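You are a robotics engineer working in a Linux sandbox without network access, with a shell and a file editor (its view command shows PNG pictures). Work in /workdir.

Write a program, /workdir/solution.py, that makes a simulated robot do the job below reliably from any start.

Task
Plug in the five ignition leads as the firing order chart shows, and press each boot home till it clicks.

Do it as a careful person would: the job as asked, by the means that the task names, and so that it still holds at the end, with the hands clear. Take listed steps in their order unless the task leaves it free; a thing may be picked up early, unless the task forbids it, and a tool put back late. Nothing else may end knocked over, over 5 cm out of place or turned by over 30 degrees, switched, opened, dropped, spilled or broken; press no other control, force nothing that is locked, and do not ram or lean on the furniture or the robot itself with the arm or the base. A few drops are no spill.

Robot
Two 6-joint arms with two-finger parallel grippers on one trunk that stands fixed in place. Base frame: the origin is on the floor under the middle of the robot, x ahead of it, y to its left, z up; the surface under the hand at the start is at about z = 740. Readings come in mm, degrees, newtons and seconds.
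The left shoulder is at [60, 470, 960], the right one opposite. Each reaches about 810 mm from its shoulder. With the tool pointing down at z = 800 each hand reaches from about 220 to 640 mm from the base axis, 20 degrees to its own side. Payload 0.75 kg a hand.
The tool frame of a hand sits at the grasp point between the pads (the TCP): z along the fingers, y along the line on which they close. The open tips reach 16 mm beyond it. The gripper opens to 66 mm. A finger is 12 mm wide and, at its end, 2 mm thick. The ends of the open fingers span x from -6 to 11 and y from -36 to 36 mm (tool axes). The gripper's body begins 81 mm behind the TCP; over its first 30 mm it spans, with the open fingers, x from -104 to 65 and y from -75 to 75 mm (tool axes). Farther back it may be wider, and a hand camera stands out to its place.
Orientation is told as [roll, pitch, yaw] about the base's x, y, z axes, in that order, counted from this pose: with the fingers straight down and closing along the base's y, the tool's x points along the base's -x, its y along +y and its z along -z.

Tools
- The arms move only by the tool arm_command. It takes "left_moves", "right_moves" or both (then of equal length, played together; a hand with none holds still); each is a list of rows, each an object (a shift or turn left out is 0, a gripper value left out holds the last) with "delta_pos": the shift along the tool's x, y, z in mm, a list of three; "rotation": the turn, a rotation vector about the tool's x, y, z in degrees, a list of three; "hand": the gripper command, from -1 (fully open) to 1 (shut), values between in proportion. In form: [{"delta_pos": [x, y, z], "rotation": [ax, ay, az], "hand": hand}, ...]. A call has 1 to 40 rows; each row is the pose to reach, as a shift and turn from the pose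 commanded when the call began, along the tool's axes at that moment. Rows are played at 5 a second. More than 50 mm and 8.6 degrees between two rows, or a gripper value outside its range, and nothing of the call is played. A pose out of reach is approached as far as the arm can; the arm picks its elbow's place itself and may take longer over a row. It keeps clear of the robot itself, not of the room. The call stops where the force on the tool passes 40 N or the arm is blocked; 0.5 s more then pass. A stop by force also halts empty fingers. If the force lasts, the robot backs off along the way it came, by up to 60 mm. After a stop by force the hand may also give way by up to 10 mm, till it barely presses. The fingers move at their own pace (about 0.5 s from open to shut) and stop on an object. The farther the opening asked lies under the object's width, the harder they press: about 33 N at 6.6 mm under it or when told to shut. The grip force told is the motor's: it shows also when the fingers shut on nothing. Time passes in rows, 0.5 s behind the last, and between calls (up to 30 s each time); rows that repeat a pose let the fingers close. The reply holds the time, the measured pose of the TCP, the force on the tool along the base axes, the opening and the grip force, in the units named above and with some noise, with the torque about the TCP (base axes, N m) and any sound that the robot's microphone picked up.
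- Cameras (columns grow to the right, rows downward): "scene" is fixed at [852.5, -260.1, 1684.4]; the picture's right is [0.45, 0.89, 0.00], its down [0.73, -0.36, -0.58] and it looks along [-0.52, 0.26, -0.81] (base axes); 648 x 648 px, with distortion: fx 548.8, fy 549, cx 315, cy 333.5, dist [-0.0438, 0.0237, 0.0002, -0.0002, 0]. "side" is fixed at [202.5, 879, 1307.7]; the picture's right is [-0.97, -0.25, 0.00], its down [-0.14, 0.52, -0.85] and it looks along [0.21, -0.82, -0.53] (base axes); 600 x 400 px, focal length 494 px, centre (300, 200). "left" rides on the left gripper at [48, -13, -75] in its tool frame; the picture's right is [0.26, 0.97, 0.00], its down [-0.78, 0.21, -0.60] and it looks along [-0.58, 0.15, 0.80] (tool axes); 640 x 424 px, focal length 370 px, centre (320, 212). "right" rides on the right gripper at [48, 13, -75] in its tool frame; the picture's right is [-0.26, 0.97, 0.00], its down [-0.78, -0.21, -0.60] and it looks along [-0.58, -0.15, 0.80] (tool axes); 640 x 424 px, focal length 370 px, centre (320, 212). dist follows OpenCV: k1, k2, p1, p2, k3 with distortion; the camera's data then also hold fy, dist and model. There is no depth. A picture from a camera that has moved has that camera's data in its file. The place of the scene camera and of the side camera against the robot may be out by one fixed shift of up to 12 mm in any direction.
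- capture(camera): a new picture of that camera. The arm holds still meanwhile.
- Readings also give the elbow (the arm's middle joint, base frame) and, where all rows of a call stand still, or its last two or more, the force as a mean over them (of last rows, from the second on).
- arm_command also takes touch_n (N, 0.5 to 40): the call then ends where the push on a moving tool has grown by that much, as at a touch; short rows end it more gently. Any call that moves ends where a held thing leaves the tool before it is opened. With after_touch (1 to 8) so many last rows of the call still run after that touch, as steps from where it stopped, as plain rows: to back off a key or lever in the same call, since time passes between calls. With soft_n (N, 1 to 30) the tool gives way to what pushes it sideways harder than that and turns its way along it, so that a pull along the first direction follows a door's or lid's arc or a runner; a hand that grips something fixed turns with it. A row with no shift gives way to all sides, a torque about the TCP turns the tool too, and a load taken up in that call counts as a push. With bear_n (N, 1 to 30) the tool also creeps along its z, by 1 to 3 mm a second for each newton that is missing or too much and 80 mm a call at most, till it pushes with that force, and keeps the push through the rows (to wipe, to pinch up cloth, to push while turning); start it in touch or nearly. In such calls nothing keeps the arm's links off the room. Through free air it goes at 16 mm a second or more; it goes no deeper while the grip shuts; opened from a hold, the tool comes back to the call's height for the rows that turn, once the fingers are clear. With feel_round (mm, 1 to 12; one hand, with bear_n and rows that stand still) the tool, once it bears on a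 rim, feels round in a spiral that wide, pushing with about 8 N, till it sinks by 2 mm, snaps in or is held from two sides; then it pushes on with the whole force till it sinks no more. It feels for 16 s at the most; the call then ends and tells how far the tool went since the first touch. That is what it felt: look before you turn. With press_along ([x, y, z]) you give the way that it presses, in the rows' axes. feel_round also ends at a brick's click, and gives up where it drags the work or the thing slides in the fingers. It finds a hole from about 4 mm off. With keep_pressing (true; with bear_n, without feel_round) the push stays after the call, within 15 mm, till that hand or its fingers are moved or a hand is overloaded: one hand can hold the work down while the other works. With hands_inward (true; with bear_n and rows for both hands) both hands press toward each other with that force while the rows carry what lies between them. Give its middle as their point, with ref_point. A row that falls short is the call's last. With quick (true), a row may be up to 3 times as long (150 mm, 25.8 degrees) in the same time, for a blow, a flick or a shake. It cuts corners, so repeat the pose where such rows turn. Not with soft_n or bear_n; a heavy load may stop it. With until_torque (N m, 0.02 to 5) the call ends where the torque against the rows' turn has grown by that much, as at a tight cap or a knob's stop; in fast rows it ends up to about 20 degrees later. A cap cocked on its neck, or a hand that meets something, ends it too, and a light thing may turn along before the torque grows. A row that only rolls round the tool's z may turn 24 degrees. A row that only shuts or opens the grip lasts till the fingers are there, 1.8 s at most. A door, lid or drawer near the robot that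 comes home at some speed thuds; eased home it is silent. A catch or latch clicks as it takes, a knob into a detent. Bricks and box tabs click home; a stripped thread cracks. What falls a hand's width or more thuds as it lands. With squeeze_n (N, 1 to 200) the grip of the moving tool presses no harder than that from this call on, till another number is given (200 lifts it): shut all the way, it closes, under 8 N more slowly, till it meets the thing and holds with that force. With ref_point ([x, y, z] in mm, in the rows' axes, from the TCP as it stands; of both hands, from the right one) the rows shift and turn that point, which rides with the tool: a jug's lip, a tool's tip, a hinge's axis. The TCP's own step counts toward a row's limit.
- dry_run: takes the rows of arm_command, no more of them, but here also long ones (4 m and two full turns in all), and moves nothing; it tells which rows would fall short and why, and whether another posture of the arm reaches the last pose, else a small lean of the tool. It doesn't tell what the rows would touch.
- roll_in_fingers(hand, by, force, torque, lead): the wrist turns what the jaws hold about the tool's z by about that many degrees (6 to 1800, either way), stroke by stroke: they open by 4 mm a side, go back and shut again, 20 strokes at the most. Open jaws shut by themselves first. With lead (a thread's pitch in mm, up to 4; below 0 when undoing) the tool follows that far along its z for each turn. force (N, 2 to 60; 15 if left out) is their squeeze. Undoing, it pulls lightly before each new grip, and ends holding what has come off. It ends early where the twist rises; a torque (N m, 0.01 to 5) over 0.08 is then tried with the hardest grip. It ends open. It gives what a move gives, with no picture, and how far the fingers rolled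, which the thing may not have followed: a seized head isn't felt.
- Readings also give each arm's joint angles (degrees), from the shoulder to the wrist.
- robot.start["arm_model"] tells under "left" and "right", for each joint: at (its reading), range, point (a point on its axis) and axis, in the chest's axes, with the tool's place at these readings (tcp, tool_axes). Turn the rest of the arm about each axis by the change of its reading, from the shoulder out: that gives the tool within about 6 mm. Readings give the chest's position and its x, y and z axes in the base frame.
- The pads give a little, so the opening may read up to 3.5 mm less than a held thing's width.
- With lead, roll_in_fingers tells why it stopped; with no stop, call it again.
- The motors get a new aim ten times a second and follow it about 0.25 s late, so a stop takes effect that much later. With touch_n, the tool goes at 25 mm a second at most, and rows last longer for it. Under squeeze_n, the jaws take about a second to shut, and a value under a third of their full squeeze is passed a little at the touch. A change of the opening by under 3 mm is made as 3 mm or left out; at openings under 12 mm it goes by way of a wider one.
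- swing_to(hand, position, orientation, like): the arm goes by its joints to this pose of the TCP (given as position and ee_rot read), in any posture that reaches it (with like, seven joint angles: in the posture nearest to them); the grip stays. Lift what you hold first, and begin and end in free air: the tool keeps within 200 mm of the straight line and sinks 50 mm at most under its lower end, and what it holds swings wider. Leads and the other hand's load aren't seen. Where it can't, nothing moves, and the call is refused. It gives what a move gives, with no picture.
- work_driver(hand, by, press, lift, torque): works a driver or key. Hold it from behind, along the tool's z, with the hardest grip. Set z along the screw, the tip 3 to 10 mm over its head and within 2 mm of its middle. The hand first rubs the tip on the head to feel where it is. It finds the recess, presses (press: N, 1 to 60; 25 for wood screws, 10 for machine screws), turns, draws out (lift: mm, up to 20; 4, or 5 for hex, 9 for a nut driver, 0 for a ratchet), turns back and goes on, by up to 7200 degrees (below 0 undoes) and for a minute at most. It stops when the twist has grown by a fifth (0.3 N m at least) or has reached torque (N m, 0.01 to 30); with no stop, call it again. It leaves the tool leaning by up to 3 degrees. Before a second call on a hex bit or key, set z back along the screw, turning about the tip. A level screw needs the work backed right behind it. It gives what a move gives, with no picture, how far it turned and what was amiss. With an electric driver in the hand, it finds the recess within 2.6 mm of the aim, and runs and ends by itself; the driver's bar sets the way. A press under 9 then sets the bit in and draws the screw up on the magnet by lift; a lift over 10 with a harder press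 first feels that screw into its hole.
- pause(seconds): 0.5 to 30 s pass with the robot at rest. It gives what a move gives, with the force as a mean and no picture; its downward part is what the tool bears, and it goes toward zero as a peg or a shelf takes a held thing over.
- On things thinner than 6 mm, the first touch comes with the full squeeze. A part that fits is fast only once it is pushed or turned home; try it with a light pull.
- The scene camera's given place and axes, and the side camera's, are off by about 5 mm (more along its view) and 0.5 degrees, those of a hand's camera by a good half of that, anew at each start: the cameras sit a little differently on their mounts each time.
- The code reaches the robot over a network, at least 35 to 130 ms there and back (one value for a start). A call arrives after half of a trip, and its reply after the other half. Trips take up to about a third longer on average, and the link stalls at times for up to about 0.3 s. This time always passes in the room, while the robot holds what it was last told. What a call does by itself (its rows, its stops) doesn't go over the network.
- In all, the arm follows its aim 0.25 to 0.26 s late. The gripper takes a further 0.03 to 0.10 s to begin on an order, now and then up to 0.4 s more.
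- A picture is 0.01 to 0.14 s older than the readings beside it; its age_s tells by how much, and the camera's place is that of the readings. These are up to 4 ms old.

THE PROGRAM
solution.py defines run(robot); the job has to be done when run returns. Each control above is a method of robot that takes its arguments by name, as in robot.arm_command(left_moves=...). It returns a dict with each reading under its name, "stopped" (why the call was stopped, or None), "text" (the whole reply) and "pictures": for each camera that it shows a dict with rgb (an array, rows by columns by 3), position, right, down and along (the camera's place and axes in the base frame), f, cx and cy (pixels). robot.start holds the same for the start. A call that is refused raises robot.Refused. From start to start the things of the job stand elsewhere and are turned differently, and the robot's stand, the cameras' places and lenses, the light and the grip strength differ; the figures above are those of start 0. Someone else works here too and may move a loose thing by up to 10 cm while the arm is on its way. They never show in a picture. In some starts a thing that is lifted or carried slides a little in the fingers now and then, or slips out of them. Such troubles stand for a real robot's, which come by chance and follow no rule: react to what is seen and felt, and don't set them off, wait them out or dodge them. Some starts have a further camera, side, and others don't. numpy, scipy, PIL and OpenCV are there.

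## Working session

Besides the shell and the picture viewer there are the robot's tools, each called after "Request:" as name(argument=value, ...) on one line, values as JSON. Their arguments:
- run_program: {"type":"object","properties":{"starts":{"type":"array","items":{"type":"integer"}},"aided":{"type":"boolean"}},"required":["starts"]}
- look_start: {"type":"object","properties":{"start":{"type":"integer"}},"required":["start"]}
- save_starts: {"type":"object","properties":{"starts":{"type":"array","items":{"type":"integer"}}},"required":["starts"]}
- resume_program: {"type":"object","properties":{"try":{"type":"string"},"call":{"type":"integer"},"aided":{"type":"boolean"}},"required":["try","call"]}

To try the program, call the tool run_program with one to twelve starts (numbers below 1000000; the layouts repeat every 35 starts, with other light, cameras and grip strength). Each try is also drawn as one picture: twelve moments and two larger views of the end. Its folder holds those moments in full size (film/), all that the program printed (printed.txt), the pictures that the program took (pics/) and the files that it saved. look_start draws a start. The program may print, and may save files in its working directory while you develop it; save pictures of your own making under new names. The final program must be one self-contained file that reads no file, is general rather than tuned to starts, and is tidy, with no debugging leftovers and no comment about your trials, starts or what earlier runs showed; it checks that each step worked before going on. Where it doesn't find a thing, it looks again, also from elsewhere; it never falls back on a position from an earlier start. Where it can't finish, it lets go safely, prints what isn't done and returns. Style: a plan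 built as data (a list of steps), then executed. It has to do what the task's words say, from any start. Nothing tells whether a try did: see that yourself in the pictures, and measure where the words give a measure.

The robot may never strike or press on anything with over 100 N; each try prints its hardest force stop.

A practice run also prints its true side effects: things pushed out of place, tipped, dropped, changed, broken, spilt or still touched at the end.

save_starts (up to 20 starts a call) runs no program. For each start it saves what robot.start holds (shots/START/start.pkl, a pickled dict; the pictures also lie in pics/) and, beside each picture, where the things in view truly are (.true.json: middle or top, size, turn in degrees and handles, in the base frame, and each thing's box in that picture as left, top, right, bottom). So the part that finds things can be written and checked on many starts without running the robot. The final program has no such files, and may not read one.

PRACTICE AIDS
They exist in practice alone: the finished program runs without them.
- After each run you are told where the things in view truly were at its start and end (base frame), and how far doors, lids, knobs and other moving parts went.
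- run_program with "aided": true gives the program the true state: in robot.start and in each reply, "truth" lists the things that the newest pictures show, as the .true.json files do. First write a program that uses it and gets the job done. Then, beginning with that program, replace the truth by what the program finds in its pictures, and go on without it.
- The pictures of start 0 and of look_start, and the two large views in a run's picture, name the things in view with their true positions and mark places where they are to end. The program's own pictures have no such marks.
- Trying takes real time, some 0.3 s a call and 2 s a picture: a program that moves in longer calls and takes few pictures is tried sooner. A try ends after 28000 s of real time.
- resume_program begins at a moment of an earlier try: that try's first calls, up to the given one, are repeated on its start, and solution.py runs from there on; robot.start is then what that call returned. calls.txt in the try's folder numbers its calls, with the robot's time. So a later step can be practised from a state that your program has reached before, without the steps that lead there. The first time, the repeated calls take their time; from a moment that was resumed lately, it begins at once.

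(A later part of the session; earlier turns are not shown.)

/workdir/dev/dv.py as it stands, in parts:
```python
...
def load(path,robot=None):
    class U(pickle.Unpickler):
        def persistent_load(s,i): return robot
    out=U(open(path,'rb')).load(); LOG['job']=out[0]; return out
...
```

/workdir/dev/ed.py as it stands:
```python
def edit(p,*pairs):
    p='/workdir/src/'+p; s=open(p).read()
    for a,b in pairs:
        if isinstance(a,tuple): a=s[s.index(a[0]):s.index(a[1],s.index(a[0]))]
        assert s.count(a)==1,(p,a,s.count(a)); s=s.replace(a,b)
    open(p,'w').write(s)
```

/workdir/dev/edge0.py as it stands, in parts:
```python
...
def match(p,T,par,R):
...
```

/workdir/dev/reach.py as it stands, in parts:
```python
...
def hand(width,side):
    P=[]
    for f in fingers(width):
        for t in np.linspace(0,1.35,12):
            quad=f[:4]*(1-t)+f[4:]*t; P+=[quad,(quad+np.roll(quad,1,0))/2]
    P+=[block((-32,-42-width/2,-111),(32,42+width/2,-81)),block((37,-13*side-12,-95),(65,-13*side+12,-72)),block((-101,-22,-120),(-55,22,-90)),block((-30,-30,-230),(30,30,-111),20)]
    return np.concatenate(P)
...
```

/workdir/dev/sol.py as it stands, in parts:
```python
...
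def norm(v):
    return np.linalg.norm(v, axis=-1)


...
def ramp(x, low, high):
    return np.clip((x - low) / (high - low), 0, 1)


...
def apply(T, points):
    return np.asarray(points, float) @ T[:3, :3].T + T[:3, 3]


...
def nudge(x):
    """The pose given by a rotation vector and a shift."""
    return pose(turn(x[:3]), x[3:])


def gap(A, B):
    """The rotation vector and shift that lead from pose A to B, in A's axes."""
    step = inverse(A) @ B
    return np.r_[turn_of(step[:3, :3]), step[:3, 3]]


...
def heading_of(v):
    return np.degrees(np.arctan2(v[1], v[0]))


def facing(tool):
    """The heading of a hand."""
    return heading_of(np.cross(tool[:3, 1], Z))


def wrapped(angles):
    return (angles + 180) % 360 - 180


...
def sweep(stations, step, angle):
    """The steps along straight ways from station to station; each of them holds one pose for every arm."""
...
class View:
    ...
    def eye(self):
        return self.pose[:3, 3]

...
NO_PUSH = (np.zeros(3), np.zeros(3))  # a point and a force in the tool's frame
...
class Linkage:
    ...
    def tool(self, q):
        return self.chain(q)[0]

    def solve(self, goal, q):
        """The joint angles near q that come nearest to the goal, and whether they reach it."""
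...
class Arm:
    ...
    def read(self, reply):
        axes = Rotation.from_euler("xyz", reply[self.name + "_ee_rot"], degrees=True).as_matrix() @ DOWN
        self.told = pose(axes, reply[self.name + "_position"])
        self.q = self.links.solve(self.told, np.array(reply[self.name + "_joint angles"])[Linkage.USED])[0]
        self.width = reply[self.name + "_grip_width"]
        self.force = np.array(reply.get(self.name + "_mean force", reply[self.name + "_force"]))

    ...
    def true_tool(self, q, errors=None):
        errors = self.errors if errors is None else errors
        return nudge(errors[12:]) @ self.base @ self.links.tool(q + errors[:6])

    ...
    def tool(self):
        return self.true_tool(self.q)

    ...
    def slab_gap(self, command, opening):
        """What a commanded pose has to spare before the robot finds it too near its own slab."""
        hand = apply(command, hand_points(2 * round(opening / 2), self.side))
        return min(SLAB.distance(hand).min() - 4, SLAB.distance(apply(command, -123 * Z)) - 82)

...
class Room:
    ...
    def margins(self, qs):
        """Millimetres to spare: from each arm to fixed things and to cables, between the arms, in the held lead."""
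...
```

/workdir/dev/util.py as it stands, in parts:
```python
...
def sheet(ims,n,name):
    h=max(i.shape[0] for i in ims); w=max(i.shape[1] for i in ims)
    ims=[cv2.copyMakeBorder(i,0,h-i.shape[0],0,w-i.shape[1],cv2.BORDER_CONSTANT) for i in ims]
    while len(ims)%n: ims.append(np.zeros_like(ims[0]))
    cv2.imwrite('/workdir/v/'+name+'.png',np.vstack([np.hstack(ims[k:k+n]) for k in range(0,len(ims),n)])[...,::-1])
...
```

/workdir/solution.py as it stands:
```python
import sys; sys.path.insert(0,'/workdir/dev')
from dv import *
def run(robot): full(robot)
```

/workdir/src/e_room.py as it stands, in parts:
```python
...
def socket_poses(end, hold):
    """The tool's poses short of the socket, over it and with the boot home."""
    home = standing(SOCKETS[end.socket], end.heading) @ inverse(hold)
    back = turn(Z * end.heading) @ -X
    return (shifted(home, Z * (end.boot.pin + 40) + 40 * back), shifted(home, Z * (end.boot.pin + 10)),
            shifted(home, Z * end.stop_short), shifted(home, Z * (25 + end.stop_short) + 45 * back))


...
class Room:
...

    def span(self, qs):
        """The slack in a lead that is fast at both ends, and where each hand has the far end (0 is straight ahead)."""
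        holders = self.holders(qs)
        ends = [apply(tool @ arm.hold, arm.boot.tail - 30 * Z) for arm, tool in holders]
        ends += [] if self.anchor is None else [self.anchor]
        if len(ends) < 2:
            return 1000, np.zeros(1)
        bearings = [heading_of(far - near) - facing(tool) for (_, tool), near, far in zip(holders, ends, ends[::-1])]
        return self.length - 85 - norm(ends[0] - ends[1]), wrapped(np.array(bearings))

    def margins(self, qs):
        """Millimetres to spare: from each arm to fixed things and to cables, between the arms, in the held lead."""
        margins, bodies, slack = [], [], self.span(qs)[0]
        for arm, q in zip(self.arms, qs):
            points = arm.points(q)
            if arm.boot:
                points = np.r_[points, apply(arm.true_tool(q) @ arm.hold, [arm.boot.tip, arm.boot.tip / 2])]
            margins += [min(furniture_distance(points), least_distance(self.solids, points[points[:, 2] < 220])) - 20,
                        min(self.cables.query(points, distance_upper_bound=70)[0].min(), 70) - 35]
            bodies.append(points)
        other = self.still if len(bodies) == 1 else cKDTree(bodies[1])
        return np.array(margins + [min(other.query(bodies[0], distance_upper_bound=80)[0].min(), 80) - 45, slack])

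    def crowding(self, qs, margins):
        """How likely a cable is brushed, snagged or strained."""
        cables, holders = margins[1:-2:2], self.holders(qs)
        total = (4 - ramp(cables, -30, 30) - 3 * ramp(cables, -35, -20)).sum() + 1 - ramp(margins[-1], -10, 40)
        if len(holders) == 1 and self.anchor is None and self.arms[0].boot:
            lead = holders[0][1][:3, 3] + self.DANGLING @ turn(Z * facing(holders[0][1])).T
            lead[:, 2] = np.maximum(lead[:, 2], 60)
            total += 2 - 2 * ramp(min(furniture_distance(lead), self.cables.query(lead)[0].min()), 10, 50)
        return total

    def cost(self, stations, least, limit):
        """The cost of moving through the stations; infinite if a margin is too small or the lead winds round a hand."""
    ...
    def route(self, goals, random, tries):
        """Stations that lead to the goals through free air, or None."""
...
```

```bash
cd /workdir/dev; python3 - <<'EOF'
from dv import *
import rec
R=rec.load('/workdir/runs/058_start72')
job,=load('/workdir/runs/058_start72/st/s361.st')
for arm in job.arms:
    rows=R[364][1][arm.name+'_moves']; q=arm.q
    print(arm.name, 'start q',q)
    for k,r in enumerate(rows):
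        T=arm.command@nudge(np.r_[r['rotation'],r['delta_pos']]); q2=arm.links.solve(T,q)[0]
        if k>22: print(k+1,T[:3,3],q2,np.abs(q2-q).max().round(1), 'slab',round(arm.slab_gap(T,0)))
        q=q2
    arm.read(R[364][2]); print('measured',arm.told[:3,3],arm.q)
room=job.room(job.arms); print(room.margins([a.q for a in job.arms]))
print(R[364][2]['time'],R[360][2], R[361][2]['time'])
EOF
grep -n "^36[0-8] " ../runs/058_start72/calls.txt | cut -c1-150; ls ../runs/058_start72/pics | sed -n 60,90p | tr '\n' ' '
```

```text
left start q [ 74.13  31.55  97.32 -78.59  40.84 112.  ]
24 [ 456.39  154.81 1078.55] [ 30.57   0.35 102.37  41.13  32.01 -52.75] 5.1 slab 306
25 [ 464.44  149.8  1075.31] [ 29.6    2.77 100.1   44.53  34.11 -57.88] 5.1 slab 310
26 [ 472.52  144.71 1071.85] [ 28.8    5.32  97.44  46.56  36.49 -61.56] 3.7 slab 314
27 [ 480.51  139.86 1068.42] [ 27.99   7.87  94.78  48.6   38.88 -65.24] 3.7 slab 319
28 [ 488.65  134.74 1065.09] [ 27.34  10.55  91.7   49.69  41.45 -67.85] 3.1 slab 324
29 [ 496.57  130.05 1061.5 ] [ 26.69  13.24  88.61  50.78  44.02 -70.47] 3.1 slab 329
30 [ 502.06  126.55 1059.4 ] [ 26.35  15.14  86.22  51.09  45.84 -71.68] 2.4 slab 334
31 [ 507.4   123.3  1057.09] [ 26.    17.03  83.83  51.4   47.66 -72.89] 2.4 slab 338
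32 [ 512.58  120.3  1054.55] [ 25.66  18.93  81.44  51.7   49.48 -74.1 ] 2.4 slab 341
33 [ 518.19  117.05 1052.18] [ 25.39  20.98  78.64  51.55  51.42 -74.88] 2.8 slab 346
34 [ 523.51  113.83 1049.85] [ 25.12  23.03  75.84  51.58  53.36 -75.67] 2.8 slab 349
35 [ 528.6   110.94 1047.2 ] [ 24.86  25.07  73.04  51.6   55.3  -76.45] 2.8 slab 352
36 [ 537.15  106.46 1043.19] [ 24.56  28.49  67.98  50.95  58.48 -77.03] 5.1 slab 357
37 [ 544.74  102.17 1039.16] [ 24.26  31.9   62.93  50.71  61.65 -77.61] 5.1 slab 362
38 [ 541.06   82.31 1006.61] [ 26.17  34.97  63.88  52.42  58.98 -79.35] 3.1 slab 342
39 [545.97  64.   984.73] [ 27.71  38.47  62.24  53.56  56.12 -80.87] 3.5 slab 332
40 [548.6   46.8  956.99] [ 29.18  42.36  60.61  54.63  53.63 -82.1 ] 3.9 slab 321
measured [ 433.1   84.4 1004.8] [ 35.38  14.71  93.74  46.29  42.86 -71.58]
right start q [67.01  5.51 59.37 -1.31 99.09  7.35]
24 [272.35 -28.92 993.42] [ 71.02   5.12 106.98 -32.41  32.45  45.01] 4.2 slab 168
25 [278.75 -32.8  988.76] [ 70.32   4.89 109.12 -36.61  29.62  49.15] 4.2 slab 161
26 [286.88 -36.83 980.28] [ 69.58   5.36 111.07 -42.48  27.19  55.01] 5.9 slab 151
27 [293.   -40.76 975.42] [ 68.84   5.36 113.02 -48.35  24.75  60.87] 5.9 slab 144
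28 [301.21 -45.2  965.33] [ 68.06   6.26 114.78 -56.45  23.03  69.02] 8.1 slab 133
29 [307.18 -49.23 960.21] [ 67.27   6.5  116.54 -64.55  21.31  77.16] 8.1 slab 128
30 [312.93 -52.68 956.95] [ 66.72   6.84 117.57 -71.26  20.91  83.94] 6.8 slab 124
31 [317.75 -55.69 953.62] [ 66.16   7.18 118.61 -77.96  20.51  90.71] 6.8 slab 121
32 [321.63 -58.33 950.13] [ 65.61   7.51 119.64 -84.67  20.11  97.48] 6.8 slab 118
33 [327.58 -62.18 946.69] [ 65.03   8.03 120.53 -91.41  20.67 104.32] 6.8 slab 116
34 [332.61 -65.28 943.44] [ 64.44   8.55 121.41 -98.15  21.18 111.16] 6.8 slab 114
35 [336.77 -67.75 940.29] [  63.86    9.06  122.3  -104.89   21.69  118.  ] 6.8 slab 111
36 [345.32 -73.11 935.28] [  62.94   10.11  123.38 -113.05   23.63  126.35] 8.4 slab 105
37 [352.13 -76.9  930.92] [  62.03   11.15  124.47 -121.21   25.57  134.7 ] 8.4 slab 101
38 [361.2  -68.85 928.16] [  61.31   13.23  122.27 -122.86   25.31  135.97] 2.2 slab 102
39 [369.18 -63.06 922.53] [  60.63   15.29  120.46 -124.33   25.08  137.07] 2.1 slab 101
40 [377.16 -57.26 916.9 ] [  59.98   17.33  118.6  -125.63   24.83  138.  ] 2.0 slab 102
measured [ 308.3  -31.  1002.7] [ 67.67   4.54 112.27 -59.97  21.38  71.7 ]
[ 68.16  30.   100.38  35.    35.   196.1 ]
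665.7 {'stopped': None, 'taken': ''} 655.7
360:360 653.5 s capture
361:361 655.7 s arm_command
362:362 655.8 s capture
363:363 656.1 s capture
364:364 665.7 s arm_command
365:365 665.7 s capture
366:366 666.1 s capture
367:367 672.7 s arm_command
368:368 673.5 s swing_to
125_right.png 151_right.json 151_right.png 153_right.json 153_right.png 155_right.json 155_right.png 157_right.json 157_right.png 161_right.json 161_right.png 171_right.json 171_right.png 174_left.json 174_left.png 176_left.json 176_left.png 180_left.json 180_left.png 190_right.json 190_right.png 195_right.json 195_right.png 197_right.json 197_right.png 199_right.json 199_right.png 204_right.json 204_right.png 207_right.json 207_right.png 
```

```bash
cd /workdir/dev; cat sv.py; python3 sv.py 058_start72 '62,64,65,67,68,69,70,71,72' .62
```

```text
import sys; from dv import *; from util import sheet
d='/workdir/runs/'+sys.argv[1]; V=views(d); k=float(sys.argv[3]) if len(sys.argv)>3 else .7
idx=eval('np.r_['+sys.argv[2]+']')
ims=[]
for i in idx:
    im=cv2.resize(V[i][2],None,fx=k,fy=k,interpolation=cv2.INTER_AREA); cv2.putText(im,str(V[i][0]),(4,18),0,.6,(255,255,0),2); ims.append(im)
sheet(ims,min(len(ims),max(2,int(2.3/k))),'a')
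```

View /workdir/v/a.png

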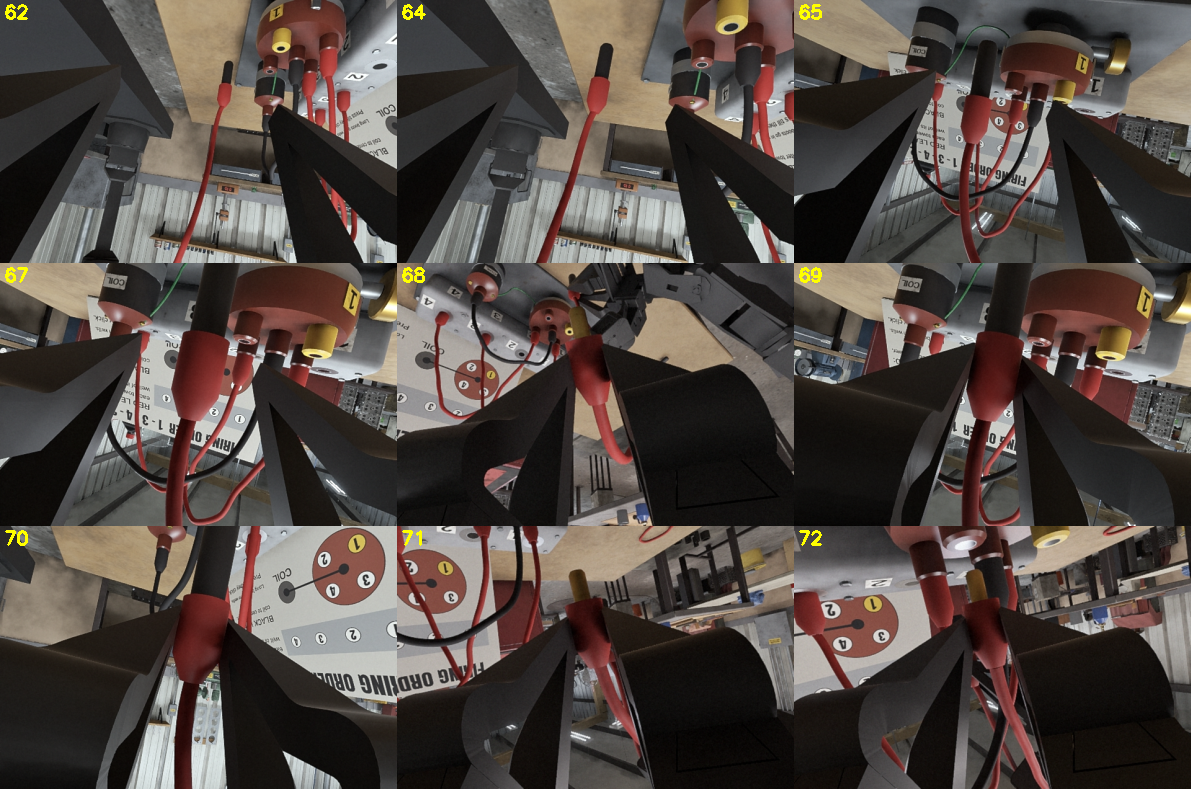

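```bash
cd /workdir; grep -l "blocked" runs/0[3-5]*/log.txt | while read f; do echo $f $(grep -c "^[a-z].*blocked" $f); grep -B3 "\[.*blocked" $f | cut -c1-150 | head -8; done; cat runs/058_start72/printed.txt | head; ls runs/058_start72/pics | head -12
```

```text
runs/050_start52/log.txt 1
chart held 15 78 [ 1.52 -3.85 -1.56] [10.44 7.66 8.56]
chart held 15 78 [ 1.03 -3.78 -1.86] [-8.77 -7.01 12.1 ]
chart held 15 78 [ 1.33 -3.57 -2.05] [-13.03 -11.35 18.63]
  [244 arm_command] {'stopped': 'stopped in row 22 (left hand): the arm was blocked; the commanded pose is now the measured one'}
runs/058_start72/log.txt 1
v69@363 hold left [-0.19 0.49 0. -0.25 1.79 -0.54] 0.57 [71, 32, 42, 36, 32, 36] 17.5
ways well 2 [(-82.5, 0, 0.28), (-86.5, 0, 0.28), (-90.5, 0, 0.05)] 53.19 10.74 -18.93
route ['right', 'left'] 62 183 284.22
  [364 arm_command] {'stopped': 'stopped in row 31 (left hand): the arm was blocked; the commanded pose is now the measured one'}
000_left.json
000_left.png
000_right.json
000_right.png
000_scene.json
000_scene.png
000_side.json
000_side.png
007_left.json
007_left.png
008_left.json
008_left.png
```

```bash
cd /workdir/dev; python3 - <<'EOF'
import glob,cv2,numpy as np
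from util import sheet
ims=[]
for d in sorted(glob.glob('/workdir/runs/058_start*')):
    F=sorted(glob.glob(d+'/film/*.png')); a,b=cv2.imread(F[0]),cv2.imread(F[-1])
    g=lambda x:cv2.cvtColor(x,cv2.COLOR_BGR2GRAY)
    im=np.dstack([g(a),g(b),g(b)]); im=cv2.resize(im,(400,400),interpolation=cv2.INTER_AREA); cv2.putText(im,d.split('start')[-1],(4,20),0,.7,(255,255,0),2); ims.append(im)
print(a.shape)
sheet(ims,4,'a')
EOF
```

```text
(400, 640, 3)
```

View /workdir/v/a.png

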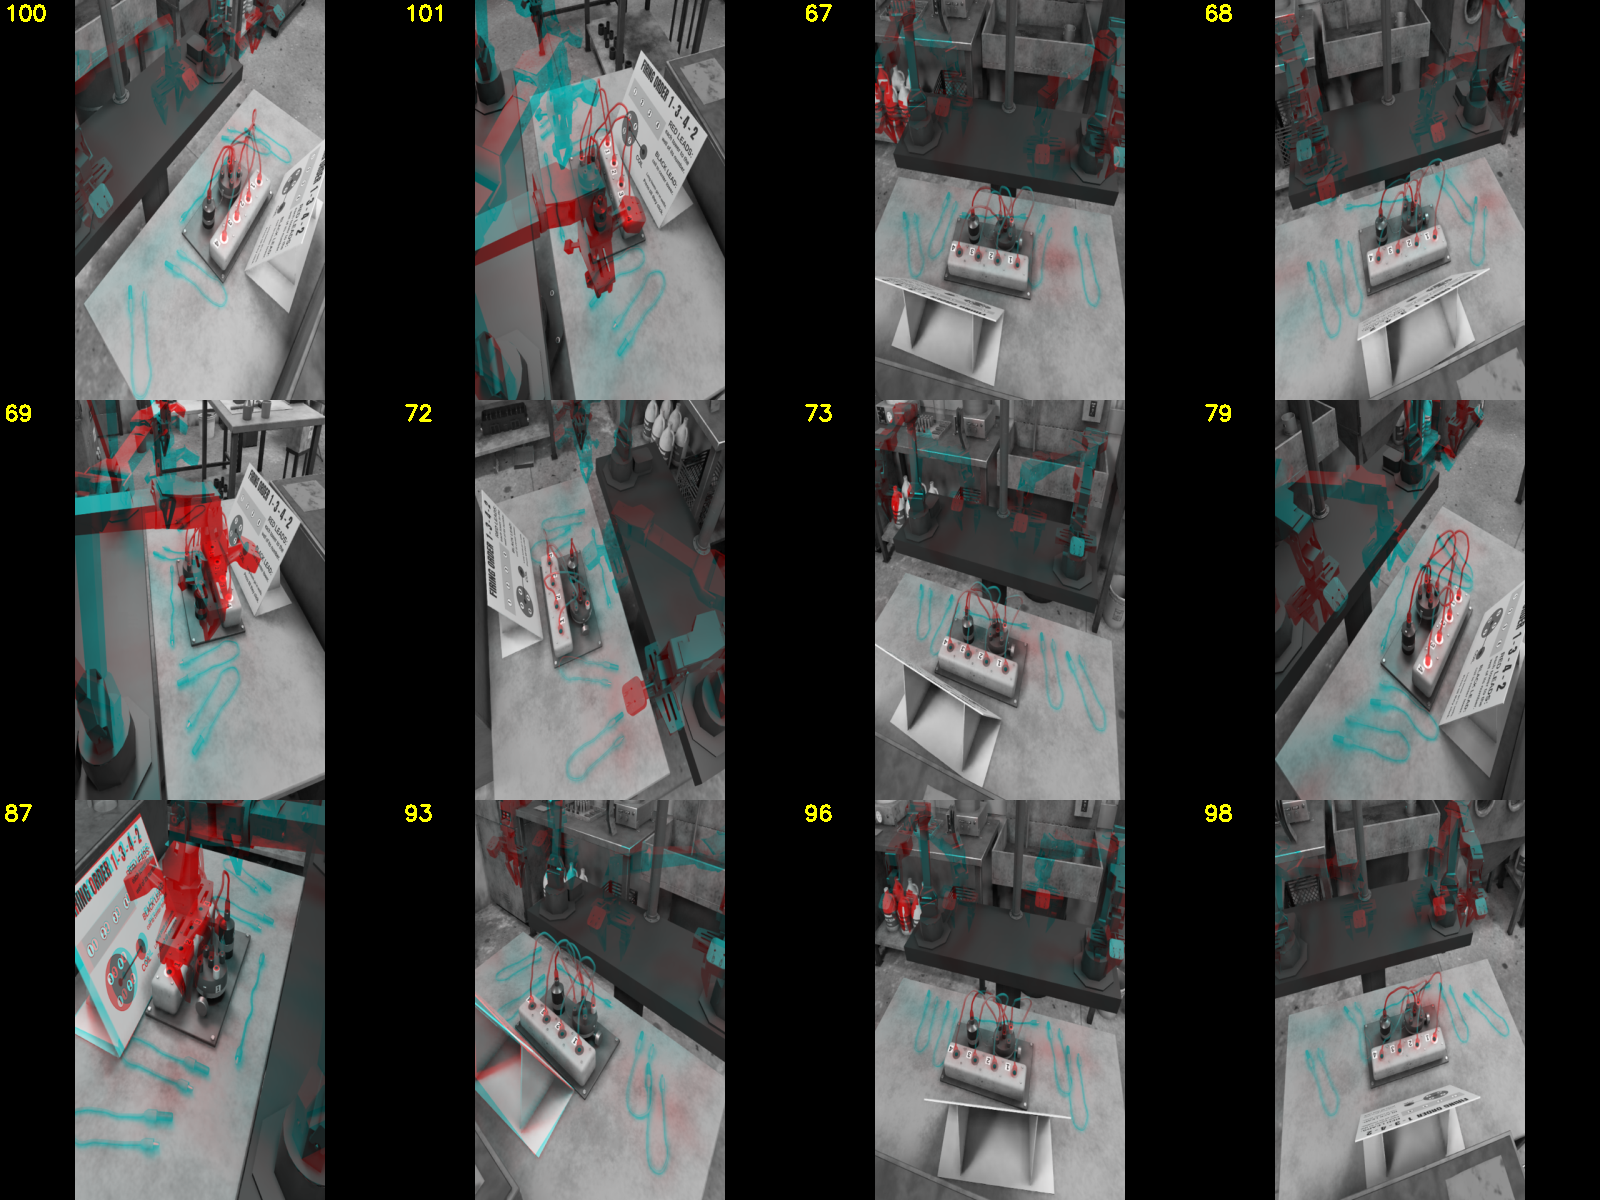

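```bash
cd /workdir; cat > dev/exp_block.py <<'EOF'
import sys; sys.path.insert(0,'/workdir/dev')
from dv import *
def run(robot):
    R=rec.load('/workdir/runs/058_start72'); kw=R[364][1]
    done=0; last={n:np.eye(4) for n in('left','right')}
    for upto in (8,13,17,20,23,26,29):
        mv={}
        for n in last:
            rows=kw[n+'_moves'][done:upto]; Ts=[nudge(np.r_[r['rotation'],r['delta_pos']]) for r in rows]
            mv[n+'_moves']=[{'rotation':gap(last[n],T)[:3].tolist(),'delta_pos':gap(last[n],T)[3:].tolist(),'hand':1} for T in Ts]; last[n]=Ts[-1]
        r=robot.arm_command(**mv); done=upto
        print(upto,r['stopped'],[(r[n+'_position'],r[n+'_force']) for n in last])
        for c in('scene','side'):
            im=robot.capture(camera=c)['pictures'][c]['rgb']; cv2.imwrite(f'b_{upto:02d}_{c}.png',im[...,::-1])
        if r['stopped']: break
EOF
cp dev/exp_block.py solution.py
```

```text
(no output)
```

Request:
resume_program(try="058_start72", call=363)

```text
start 72: the program ran to its end; ended at 667 s after 21 calls; force stops 0; side effects: spark lead a is still touched; spark lead b is still touched; spark lead is still touched; picture: runs/059_start72/film.png
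truly, at the start (base frame, mm): red ignition lead middle [531.0, 412.0, 744.0]; red short boot middle [404.0, 417.0, 748.0], turned 99.0 degrees; red long boot middle [401.0, 364.0, 749.0], turned 99.0 degrees; red ignition lead middle [504.0, 182.0, 748.0]; red short boot middle [404.0, 256.0, 748.0], turned 62.0 degrees; red long boot middle [369.0, 216.0, 749.0], turned 62.0 degrees; red ignition lead middle [568.0, -313.0, 744.0]; red short boot middle [443.0, -307.0, 748.0], turned 103.0 degrees; red long boot middle [443.0, -360.0, 749.0], turned 102.0 degrees; red ignition lead middle [476.0, -422.0, 744.0]; red short boot middle [356.0, -383.0, 748.0], turned 84.0 degrees; red long boot middle [338.0, -433.0, 749.0], turned 83.0 degrees; black ignition lead middle [296.0, -149.0, 744.0]; black short boot middle [304.0, 8.0, 748.0], turned -3.0 degrees; black short boot middle [287.0, -306.0, 748.0], turned 177.0 degrees
truly, at the end (base frame, mm): red ignition lead middle [531.0, 412.0, 744.0]; red short boot middle [404.0, 417.0, 748.0], turned 99.0 degrees; red long boot middle [401.0, 364.0, 749.0], turned 99.0 degrees; red ignition lead middle [535.0, -94.0, 948.0]; red short boot middle [474.0, -16.0, 843.0], turned 7.0 degrees; red long boot middle [558.0, -178.0, 811.0], turned 72.0 degrees; red ignition lead middle [391.0, 72.0, 1106.0]; red short boot middle [312.0, -20.0, 996.0], turned 67.0 degrees; red long boot middle [431.0, 88.0, 987.0], turned 146.0 degrees; red ignition lead middle [525.0, -29.0, 953.0]; red short boot middle [474.0, 36.0, 843.0], turned 65.0 degrees; red long boot middle [558.0, -93.0, 811.0], turned 82.0 degrees; black ignition lead middle [448.0, -61.0, 931.0]; black short boot middle [448.0, 10.0, 843.0], turned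 -4.0 degrees; black short boot middle [448.0, -140.0, 863.0], turned 138.0 degrees; firing order chart middle [745.0, -170.0, 873.0], turned -88.0 degrees
8 None [([395.9, 82.6, 982.8], [3.9, -8.7, -2.9]), ([245.7, -53.6, 1075.4], [2.4, 0.7, 2.8])]
13 None [([403.8, 99.0, 1001.8], [1.2, -5.9, -3.4]), ([250.6, -45.8, 1052.0], [1.9, 1.7, 4.1])]
17 None [([403.2, 105.8, 1009.1], [-3.2, -6.3, -10.8]), ([256.7, -37.7, 1041.4], [4.0, 5.3, 6.4])]
20 None [([401.9, 112.9, 1013.7], [-6.6, -11.2, -16.1]), ([262.7, -26.8, 1032.3], [6.3, 9.6, 13.1])]
23 None [([403.6, 124.9, 1025.2], [-9.0, -19.6, -25.3]), ([272.5, -9.4, 1024.0], [10.2, 18.9, 23.0])]
26 None [([420.8, 105.8, 1024.3], [-23.8, -10.2, -20.6]), ([290.1, -19.6, 1017.9], [9.3, 22.2, 22.4])]
29 stopped in row 3 (left hand): the arm was blocked; the commanded pose is now the measured one [([429.1, 90.0, 1007.6], [9.6, -7.4, -3.9]), ([302.9, -27.7, 1006.9], [1.3, -0.6, -1.6])]
```

```bash
cd /workdir/dev; ls ../runs/059_start72; python3 - <<'EOF'
import glob,cv2,numpy as np
from util import sheet
F=sorted(glob.glob('/workdir/runs/059_start72/b_*_side.png')); G=sorted(glob.glob('/workdir/runs/059_start72/b_*_scene.png'))
ims=[]
for f in [F[0],F[3],F[5],G[0],G[3],G[5]]:
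    im=cv2.imread(f)[...,::-1]; h,w=im.shape[:2]; im=cv2.resize(im,(600,int(600*h/w))); im=np.pad(im,((0,max(0,600-im.shape[0])),(0,0),(0,0)))[:600].copy(); cv2.putText(im,f[-14:],(4,20),0,.7,(255,255,0),2); ims.append(im)
sheet(ims,3,'a')
EOF
```

```text
b_08_scene.png
b_08_side.png
b_13_scene.png
b_13_side.png
b_17_scene.png
b_17_side.png
b_20_scene.png
b_20_side.png
b_23_scene.png
b_23_side.png
b_26_scene.png
b_26_side.png
b_29_scene.png
b_29_side.png
calls.txt
film
film.png
pics
printed.txt
solution.py
```

View /workdir/v/a.png

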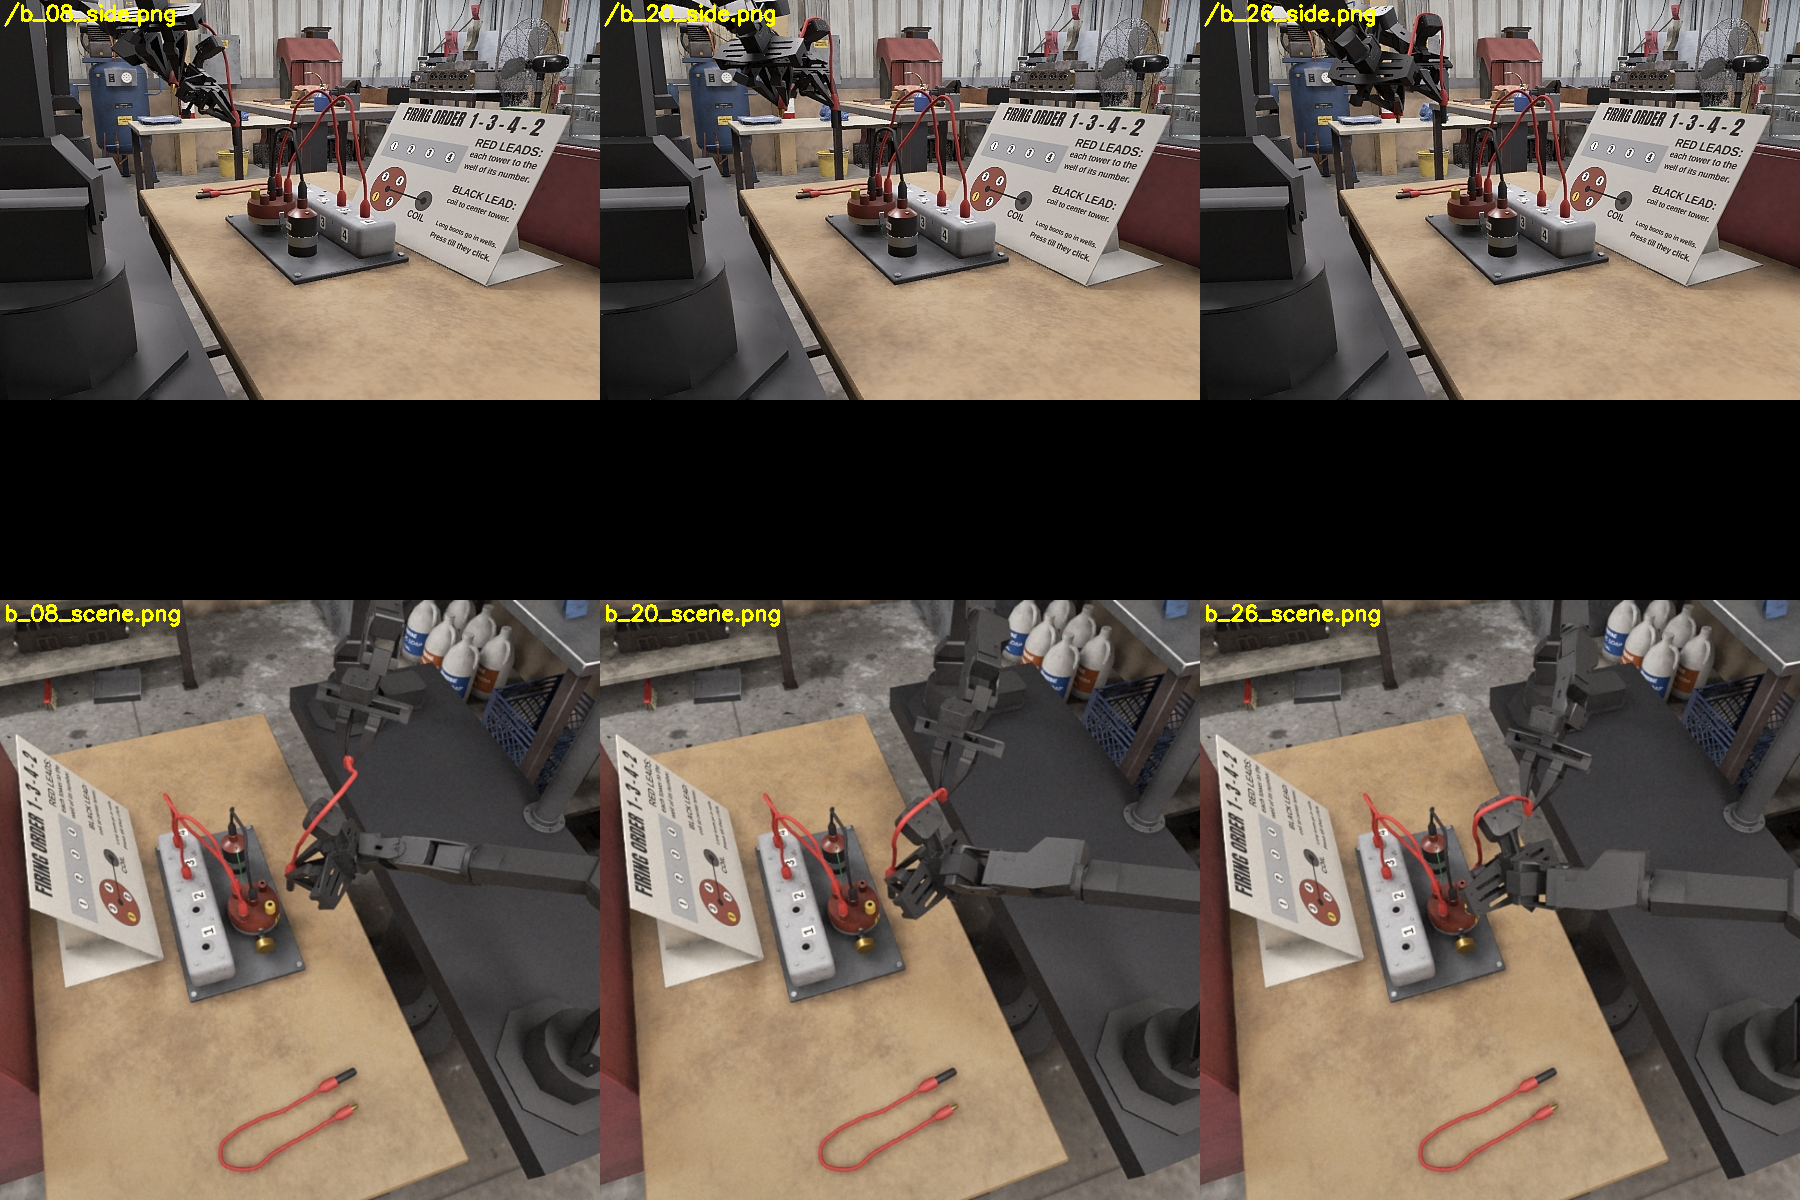

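```bash
cd /workdir/dev; cat > hook.py <<'EOF'
from dv import *
import glob
def moves(pat):
    for d in sorted(glob.glob(pat)):
        R=rec.load(d)
        for l in open(d+'/log.txt'):
            m=re.match(r'.*== (.*) approach call (\d+)',l)
            if not m: continue
            c=int(m[2])
            try: job,=load(f'{d}/st/s{c}.st')
            except Exception as e: continue
            if not all(a.boot for a in job.arms): continue
            k=c+1
            while R[k][0]=='capture': k+=1
            cmd={a:a.command for a in job.arms}; qs={a:a.q for a in job.arms}; path=[[a.q for a in job.arms]]
            while R[k][0]=='arm_command' and len(R[k][1])==2:
                for i in range(len(R[k][1]['left_moves'])):
                    for a in job.arms:
                        r=R[k][1][a.name+'_moves'][i]; T=cmd[a]@nudge(np.r_[r['rotation'],r['delta_pos']]); q=a.links.solve(T,qs[a])[0]; qs[a]=q
                    path.append([qs[a]-a.links.lead(qs[a],0,NO_PUSH) for a in job.arms])
                for a in job.arms:
                    r=R[k][1][a.name+'_moves'][-1]; cmd[a]=cmd[a]@nudge(np.r_[r['rotation'],r['delta_pos']])
                if R[k][2]['stopped']: break
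                k+=1
            if len(path)>1: yield d.split('/')[-1],m[1],c,job,path
if __name__=='__main__':
  out=[]
  for name,lead,c,job,path in moves('/workdir/runs/0[35][78]_start*'):
    low=int(np.argmin([a.tool[2,3] for a in job.arms])); arm=job.arms[low]; rows=[]
    for qs in path:
        Ts=[a.true_tool(q) for a,q in zip(job.arms,qs)]; ends=[apply(T@a.hold,a.boot.tail-30*Z) for a,T in zip(job.arms,Ts)]
        v=ends[1-low]-ends[low]; rows.append((wrapped(heading_of(v)-facing(Ts[low])),v[2],norm(v[:2])))
    rows=np.array(rows); 
    def at(h):
        i=np.argmax(rows[:,1]<h); return rows[i]
    out.append((abs(at(150)[0]),name,lead,c,rows[0],at(200),at(150),at(100),rows[-1]))
  out.sort(key=lambda o:-o[0]); print(len(out))
  for o in out[:22]: print(*o[1:4],*[x.round().astype(int) for x in o[4:]])
EOF
python3 hook.py
```

```text
Traceback (most recent call last):
  File "/workdir/dev/hook.py", line 28, in <module>
    for name,lead,c,job,path in moves('/workdir/runs/0[35][78]_start*'):
                                ~~~~~^^^^^^^^^^^^^^^^^^^^^^^^^^^^^^^^^^
  File "/workdir/dev/hook.py", line 14, in moves
    while R[k][0]=='capture': k+=1
          ~^^^
IndexError: list index out of range
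```

```bash
cd /workdir/dev; sed -i "s#0\[35\]\[78\]_start\*#0[35][78]_start*' if 0 else '/workdir/runs/058_start*#" hook.py; python3 hook.py; sed "s#058_start\*#037_start*#" hook.py > /tmp/h2.py; PYTHONPATH=. python3 /tmp/h2.py 2>&1 | head -16
```

```text
62
058_start72 red lead 2 361 [-129  287   93] [-109  159  143] [-107  138  151] [-103   95  162] [-67 -32 188]
058_start98 red lead 1 438 [-141  286   94] [-118  198   87] [-105  143   83] [-89  95  80] [-72  -7 190]
058_start98 red lead 4 74 [-105  154   93] [-105  154   93] [-100  148   83] [-80  95  74] [-63   7 222]
058_start72 black lead 274 [ 89 143 145] [ 89 143 145] [ 89 143 145] [ 85  97 149] [ 68 -23 180]
058_start87 black lead 365 [ 80 142 148] [ 80 142 148] [ 80 142 148] [ 71  94 158] [ 53 -20 200]
058_start68 black lead 267 [-79 152 145] [-79 152 145] [-79 146 125] [-62  96 105] [-62  21 203]
058_start93 red lead 2 255 [ 89 217  88] [ 85 196  81] [ 73 145  81] [59 89 84] [ 22  11 181]
058_start96 red lead 3 75 [-79 201  95] [-76 161 103] [-71 133 122] [-68  97 144] [-70   9 192]
058_start68 red lead 4 173 [ 71 278  87] [ 71 179 115] [ 71 136 129] [ 71  92 144] [ 57  -9 230]
058_start79 red lead 4 168 [ 70 160  82] [ 70 160  82] [ 70 129  93] [ 70  91 115] [ 63  -9 226]
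058_start69 red lead 3 73 [-77 199  99] [-77 199  99] [-69 133 124] [-68  90 146] [-70   7 192]
058_start101 red lead 4 156 [ 84 287  91] [ 69 198 230] [ 68 147 237] [ 69  89 252] [ 64  -7 226]
058_start87 red lead 4 151 [-68 200  97] [-65 174 112] [-62 134 137] [-63  92 166] [-68  11 223]
058_start98 red lead 2 342 [ 82 200  96] [ 82 200  96] [ 57 149 114] [ 38  95 161] [-13   7 188]
058_start68 red lead 3 72 [-69 201  96] [-62 177 111] [-51 122 129] [-45  90 147] [-32   8 210]
058_start67 red lead 2 243 [-56 198  98] [-56 198  98] [-49 144 138] [-37  97 171] [ 10   8 195]
058_start100 red lead 2 351 [ 65 177 101] [ 65 177 101] [ 49 129 128] [ 40  98 157] [-15   5 187]
058_start79 red lead 3 84 [-48  20 171] [-48  20 171] [-48  20 171] [-48  20 171] [-38   7 206]
058_start98 red lead 3 162 [ 84 285  93] [ 59 181 113] [ 48 133 126] [ 38  76 141] [ 60 -10 214]
058_start72 red lead 4 175 [ 22 286  97] [ 38 182 174] [ 45 134 212] [ 51  98 241] [ 64  -9 229]
058_start67 red lead 4 159 [ 37 288  99] [ 41 172 132] [ 42 137 143] [ 45  64 164] [ 59  -8 223]
058_start101 red lead 1 482 [ -8 271  80] [-33 192 127] [-41 146 140] [-48  92 176] [-75  -9 190]
Traceback (most recent call last):
  File "/tmp/h2.py", line 1, in <module>
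    from dv import *
  File "/workdir/dev/dv.py", line 2, in <module>
    import sol, rec, pickle, copy, time, traceback, io, sys, os, re
  File "/workdir/dev/sol.py", line 10, in <module>
    import cv2
ModuleNotFoundError: No module named 'cv2'
```

```bash
cd /workdir/dev; python3 - <<'EOF'
from ed import edit
edit('e_room.py',
(('    def span(self, qs):','    def margins(self, qs):'),
'''    def span(self, qs):
        """The slack in a lead that is fast at both ends, and its far end's bearing and height from each hand."""
        holders = self.holders(qs)
        ends = [apply(tool @ arm.hold, arm.boot.tail - 30 * Z) for arm, tool in holders]
        ends += [] if self.anchor is None else [self.anchor]
        if len(ends) < 2:
            return 1000, np.zeros(1), np.zeros(1)
        ways = np.subtract(ends[::-1], ends)[:len(holders)]
        bearings = np.array([heading_of(way) - facing(tool) for way, (_, tool) in zip(ways, holders)])
        return self.length - 85 - norm(ways[0]), wrapped(bearings), ways[:, 2]

'''),
('''        cables, holders = margins[1:-2:2], self.holders(qs)
''','''        cables, holders, (_, bearings, heights) = margins[1:-2:2], self.holders(qs), self.span(qs)
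'''),
('''        if len(holders) == 1 and self.anchor is None and self.arms[0].boot:''',
'''        # A cable that runs off low behind a hand catches on the gripper's motor.
        total += 2 * ramp(np.abs(bearings), 75, 115) @ (1 - ramp(heights, 170, 290))
        if len(holders) == 1 and self.anchor is None and self.arms[0].boot:'''))
EOF
sh build.sh; cat > hook2.py <<'EOF'
from hook import *
sol.note=lambda *w:None
def prof(job,path):
    low=int(np.argmin([a.tool[2,3] for a in job.arms])); rows=[]
    for Ts in path:
        ends=[apply(T@a.hold,a.boot.tail-30*Z) for a,T in zip(job.arms,Ts)]
        v=ends[1-low]-ends[low]; rows.append((wrapped(heading_of(v)-facing(Ts[low])),v[2],norm(v[:2])))
    rows=np.array(rows); return [rows[np.argmax(rows[:,1]<h)].round().astype(int) for h in (200,150,100)],rows
n=0
for name,lead,c,job,path in moves('/workdir/runs/058_start*'):
    P_=[[a.true_tool(q) for a,q in zip(job.arms,qs)] for qs in path]
    old,rows=prof(job,P_)
    if abs(rows[:,0]).max()<84: continue
    goals=[a.true_tool(q) for a,q in zip(job.arms,path[-1])]
    if name.endswith('72') and c==361: goals=[socket_poses(e._replace(heading=h),e.arm.hold)[0] for e,h in ((job.ends[a],h) for a,h in zip(job.arms,(-82.5,37.5)))]
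    room=job.room(job.arms); t=time.time(); route=room.route(goals,np.random.default_rng(1),300)
    if not route: print(name,lead,'none'); continue
    st=[[a.tool for a in job.arms],*route]; new,_=prof(job,list(sweep(st,15,4)))
    print(name,lead,*old,'->',*new,round(room.cost(st,lambda p:-1e9,1e9)),round(time.time()-t,1))
EOF
python3 hook2.py
```

```text
058_start100 red lead 1 [ 96 192  81] [ -8 149 154] [ -7  81 199] -> [  4 197 139] [  4 137 155] [  5  97 167] 370 5.2
058_start101 red lead 4 [ 69 198 230] [ 68 147 237] [ 69  89 252] -> [ 79 199 114] [ 76 141 130] [ 73  97 142] 220 2.4
058_start68 red lead 2 none
058_start69 red lead 2 [111 200  62] [-27 147 120] [-17  96 245] -> [108 198  81] [ 71 143  87] [  8  96 161] 425 2.2
058_start72 black lead [ 89 143 145] [ 89 143 145] [ 85  97 149] -> [ 88 129 139] [ 88 129 139] [ 82  87 125] 235 1.8
058_start72 red lead 2 [-109  159  143] [-107  138  151] [-103   95  162] -> [-75 190 121] [-54 143 147] [-37  97 177] 321 4.5
058_start73 red lead 2 [ 59 195  74] [-15 143 198] [ -9  97 248] -> [ 73 199  70] [-16 146 178] [-10  96 219] 290 5.3
058_start93 red lead 2 [ 85 196  81] [ 73 145  81] [59 89 84] -> [ 11 200  42] [  4 138 164] [ 13  89 194] 282 2.8
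058_start93 red lead 1 [ 85 182  62] [-31 147 230] [ -7  72 203] -> [ 85 192  91] [ 72 145  79] [ 56 100  87] 261 3.9
058_start96 red lead 2 [-19 192 142] [-10 125 177] [ -2  95 201] -> [ 88 199  79] [ -1 143 164] [  5  92 199] 280 2.7
058_start98 red lead 4 [-105  154   93] [-100  148   83] [-80  95  74] -> [-98 152  81] [-78 150  63] [-19  97 161] 281 1.5
058_start98 red lead 3 [ 59 181 113] [ 48 133 126] [ 38  76 141] -> [ 49 192 143] [ 54 148 149] [ 59  93 165] 421 2.7
058_start98 red lead 1 [-118  198   87] [-105  143   83] [-89  95  80] -> [-90 194 129] [-68 143 160] [-49  94 195] 374 4.3
```

```bash
cd /workdir; grep -h "^route \[.*, .*\]" runs/058_start*/log.txt runs/037_start*/log.txt| awk '{print $4}' | sort -n | tail -15 | tr '\n' ' '; echo; grep -A8 "red lead 2 approach" runs/058_start68/log.txt | cut -c1-170; echo; grep -B22 -A12 "sat badly" runs/058_start101/log.txt | cut -c1-190
```

```text
74 78 89 92 94 94 102 110 117 118 118 121 156 190 198 
== red lead 2 approach call 345 t=661 cpu=63
v67@346 hold left [-2.42 0.41 -0. -0.03 0.08 0.31] 0.69 [82, 32, 31, 27, 34, 47] 16.3
ways well 2 [(-86.0, 0, 0.64), (-90.0, 0, 0.62), (-82.0, 0, 0.46)] 54.42 6.98 -19.44
v68@347 hold right [-0.14 0.12 -0. -0.42 1.3 0.48] 0.65 [60, 26, 19, 25, 31, 16] 15.0
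ways tower 2 [(34.0, 0, 0.85), (30.0, 0, 0.85), (22.0, 0, 0.85)] 60.13 10.25 -19.96
route ['left', 'right'] 53 174 284.11
== red lead 2 plug call 349 t=674 cpu=67
v69@352 hold right [-0.48 0.33 -0. -0.16 0.22 0.25] 0.62 [57, 55, 55, 22, 31, 25] 15.0
engine [-0.14 -0.07 -0.16 -0.49 -0.76 0.24] 87 0.33 [-0.59 0.39 0.63]

sides -55 [(0.61, 91, 60), (0.57, 12, 60), (0.48, 2, 60)]
hang offset [ 107.06 52.53 -231.72]
sides -55 [(0.68, 91, 60), (0.57, 12, 60), (0.5, 22, 60)]
sides -30 [(0.86, 75, 60), (0.85, 85, 67), (0.84, 85, 60)]
route ['left'] 1 0 38.68
route ['right'] 2 39 87.80
v83@443 hang [(1.0, [-123.36, 6.02, 129.77], [-0.22, 0.23, -0.95])]
route ['right'] 1 39 115.01
v84@445 hang [(0.71, [-122.51, 7.16, 129.64], [-0.23, 0.23, -0.95])]
sides -30 [(1.0, 74, 60), (0.97, 84, 60), (0.84, 64, 60)]
hang offset [ 107.02 52.05 -232.29]
route ['right'] 3 64 100.61
v85@447 refind [-0.3 0.02 -0. 0.34 0.57 1.02] [0.91]
v86@449 refind [-0.33 -0.11 -0. -0.09 1.56 -0.08] [0.81]
v87@452 refind [-0.32 -0.13 -0. 0.09 1.04 0.21] [0.61, 0.51]
width 14.5
== red lead 1 approach call 453 t=828 cpu=82
v88@454 hold left [-6.01 -4.68 0.33 -0.48 -3.32 3.07] 0.8 [93, 102, 12, 91, 41, 66] 16.8
ways well 1 [] 55.14 1.50 -21.13
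route ['left'] 1 0 110.96
let go [-122.54 173.13 82.88]
route ['left'] 1 0 93.50
red lead 1: the boot sat badly in the left hand
== the hands clear_hands call 458 t=839 cpu=82
== red lead 3 press_home call 458 t=839 cpu=82
== red lead 3 press_home call 458 t=839 cpu=82
== red lead 4 press_home call 458 t=839 cpu=82
== red lead 4 press_home call 458 t=839 cpu=82
== black lead press_home call 458 t=839 cpu=82
== black lead press_home call 458 t=839 cpu=82
== red lead 2 press_home call 458 t=839 cpu=82
== red lead 2 press_home call 458 t=839 cpu=82
== red lead 1 join call 458 t=839 cpu=82
route ['right'] 1 0 236.25
route ['right'] 1 0 66.87
```

```bash
cd /workdir; grep -B14 -A3 "sat badly" runs/058_start79/log.txt | cut -c1-190; echo; grep -B7 -A9 "has slid" runs/058_start79/log.txt runs/058_start73/log.txt -h | cut -c1-190
```

```text
v90@456 hang [(1.0, [-114.73, -24.76, 131.94], [ 0.04, 0.03, -1. ])]
sides 55 [(0.73, -31, 53), (0.64, -21, 53), (0.56, -11, 53)]
hang offset [ 84.05 -64.66 -302.61]
route ['left'] 2 63 205.53
v91@458 refind [ 2.15 1.25 -0. -1.3 1.14 -0.93] [0.58]
v92@465 refind [ 1.16 0.39 -0. -0.02 -0.17 -0.12] [0.29]
v93@467 refind [ 1.62 0.35 -0. -0.06 -0.61 -0.04] [0.5, 0.47]
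width 17.3
== red lead 1 approach call 468 t=834 cpu=85
v94@469 hold right [-2.93 0.02 -0. 0.33 0.13 -0.32] 0.6 [71, 71, 24, 24, 64, 70] 14.5
ways tower 1 [] 92.93 6.38 -18.72
route ['right'] 1 0 142.22
let go [-119.52 -194.6 46.36]
route ['right'] 1 0 95.60
red lead 1: the boot sat badly in the right hand
== the hands clear_hands call 473 t=845 cpu=85
== red lead 3 press_home call 473 t=845 cpu=85
== red lead 3 press_home call 473 t=845 cpu=85

v21@76 hold left [-1.09 -0.15 -0. 0.15 -0.13 1.46] 0.68 [65, 30, 25, 29, 37, 34] 14.5
ways tower 3 [(-22.5, 0, 0.89), (-18.5, 0, 0.89), (-26.5, 0, 0.89)] 56.09 7.06 -20.79
v22@77 hold right [-0.96 -0.42 0. 0.37 -0.32 0.33] 0.79 [91, 41, 32, 32, 90, 90] 17.3
ways well 3 [(64.0, 0, 0.77), (60.0, 0, 0.77), (76.0, 0, 0.77)] 53.96 8.44 -19.70
route ['left', 'right'] 2 123 129.30
== red lead 3 plug call 78 t=164 cpu=33
v23@83 hold left [-7.1 0.04 -0. -0.09 0.65 0.38] 0.6 [55, 42, 41, 32, 48, 56] 14.5
red lead 3: the boot has slid in the left hand
== the hands clear_hands call 84 t=172 cpu=33
== red lead 3 approach call 84 t=172 cpu=33
v24@85 hold right [ 0.42 0.15 0.01 -0.05 0.22 -0.14] 0.74 [86, 41, 36, 88, 42, 46] 17.3
ways well 3 [(56.0, 0, 0.77), (60.0, 0, 0.77), (64.0, 0, 0.77)] 53.54 8.76 -19.62
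v25@86 hold left [ 0.03 -0.01 -0. -0.02 -0.05 0. ] 0.65 [62, 61, 47, 61, 37, 61] 14.5
ways tower 3 [(-22.5, 0, 0.89), (-18.5, 0, 0.89), (-26.5, 0, 0.89)] 63.15 5.59 -19.99
route ['right', 'left'] 1 0 26.61
== red lead 3 plug call 87 t=174 cpu=33
v26@92 hold left [-0.2 -0.01 -0. 0.03 0.02 0.02] 0.64 [60, 40, 59, 41, 60, 22] 14.5
--
  [361 arm_command] {'heard': 'snap'}
 push 25 [ 0.3 0.19 -14.87] [ 0.28 -1.76 17.14]
pressed tower 2 [0. 0. 0.] [ 0.3 0.19 -14.87] [ 0.35 -0.04 -14.87] snap
route ['right'] 1 0 189.21
== red lead 2 press_home call 365 t=639 cpu=63
== red lead 2 plug call 365 t=639 cpu=63
v63@369 hold left [-7.84 0.2 -0. 0.03 1.08 0.33] 0.77 [87, 33, 55, 52, 59, 37] 16.4
red lead 2: the boot has slid in the left hand
== the hands clear_hands call 370 t=645 cpu=63
== red lead 4 press_home call 370 t=645 cpu=63
== red lead 4 press_home call 370 t=645 cpu=63
== red lead 3 press_home call 370 t=645 cpu=63
== red lead 3 press_home call 370 t=645 cpu=63
== black lead press_home call 370 t=645 cpu=63
== black lead press_home call 370 t=645 cpu=63
== red lead 2 press_home call 370 t=645 cpu=63
== red lead 2 approach call 370 t=645 cpu=63
```

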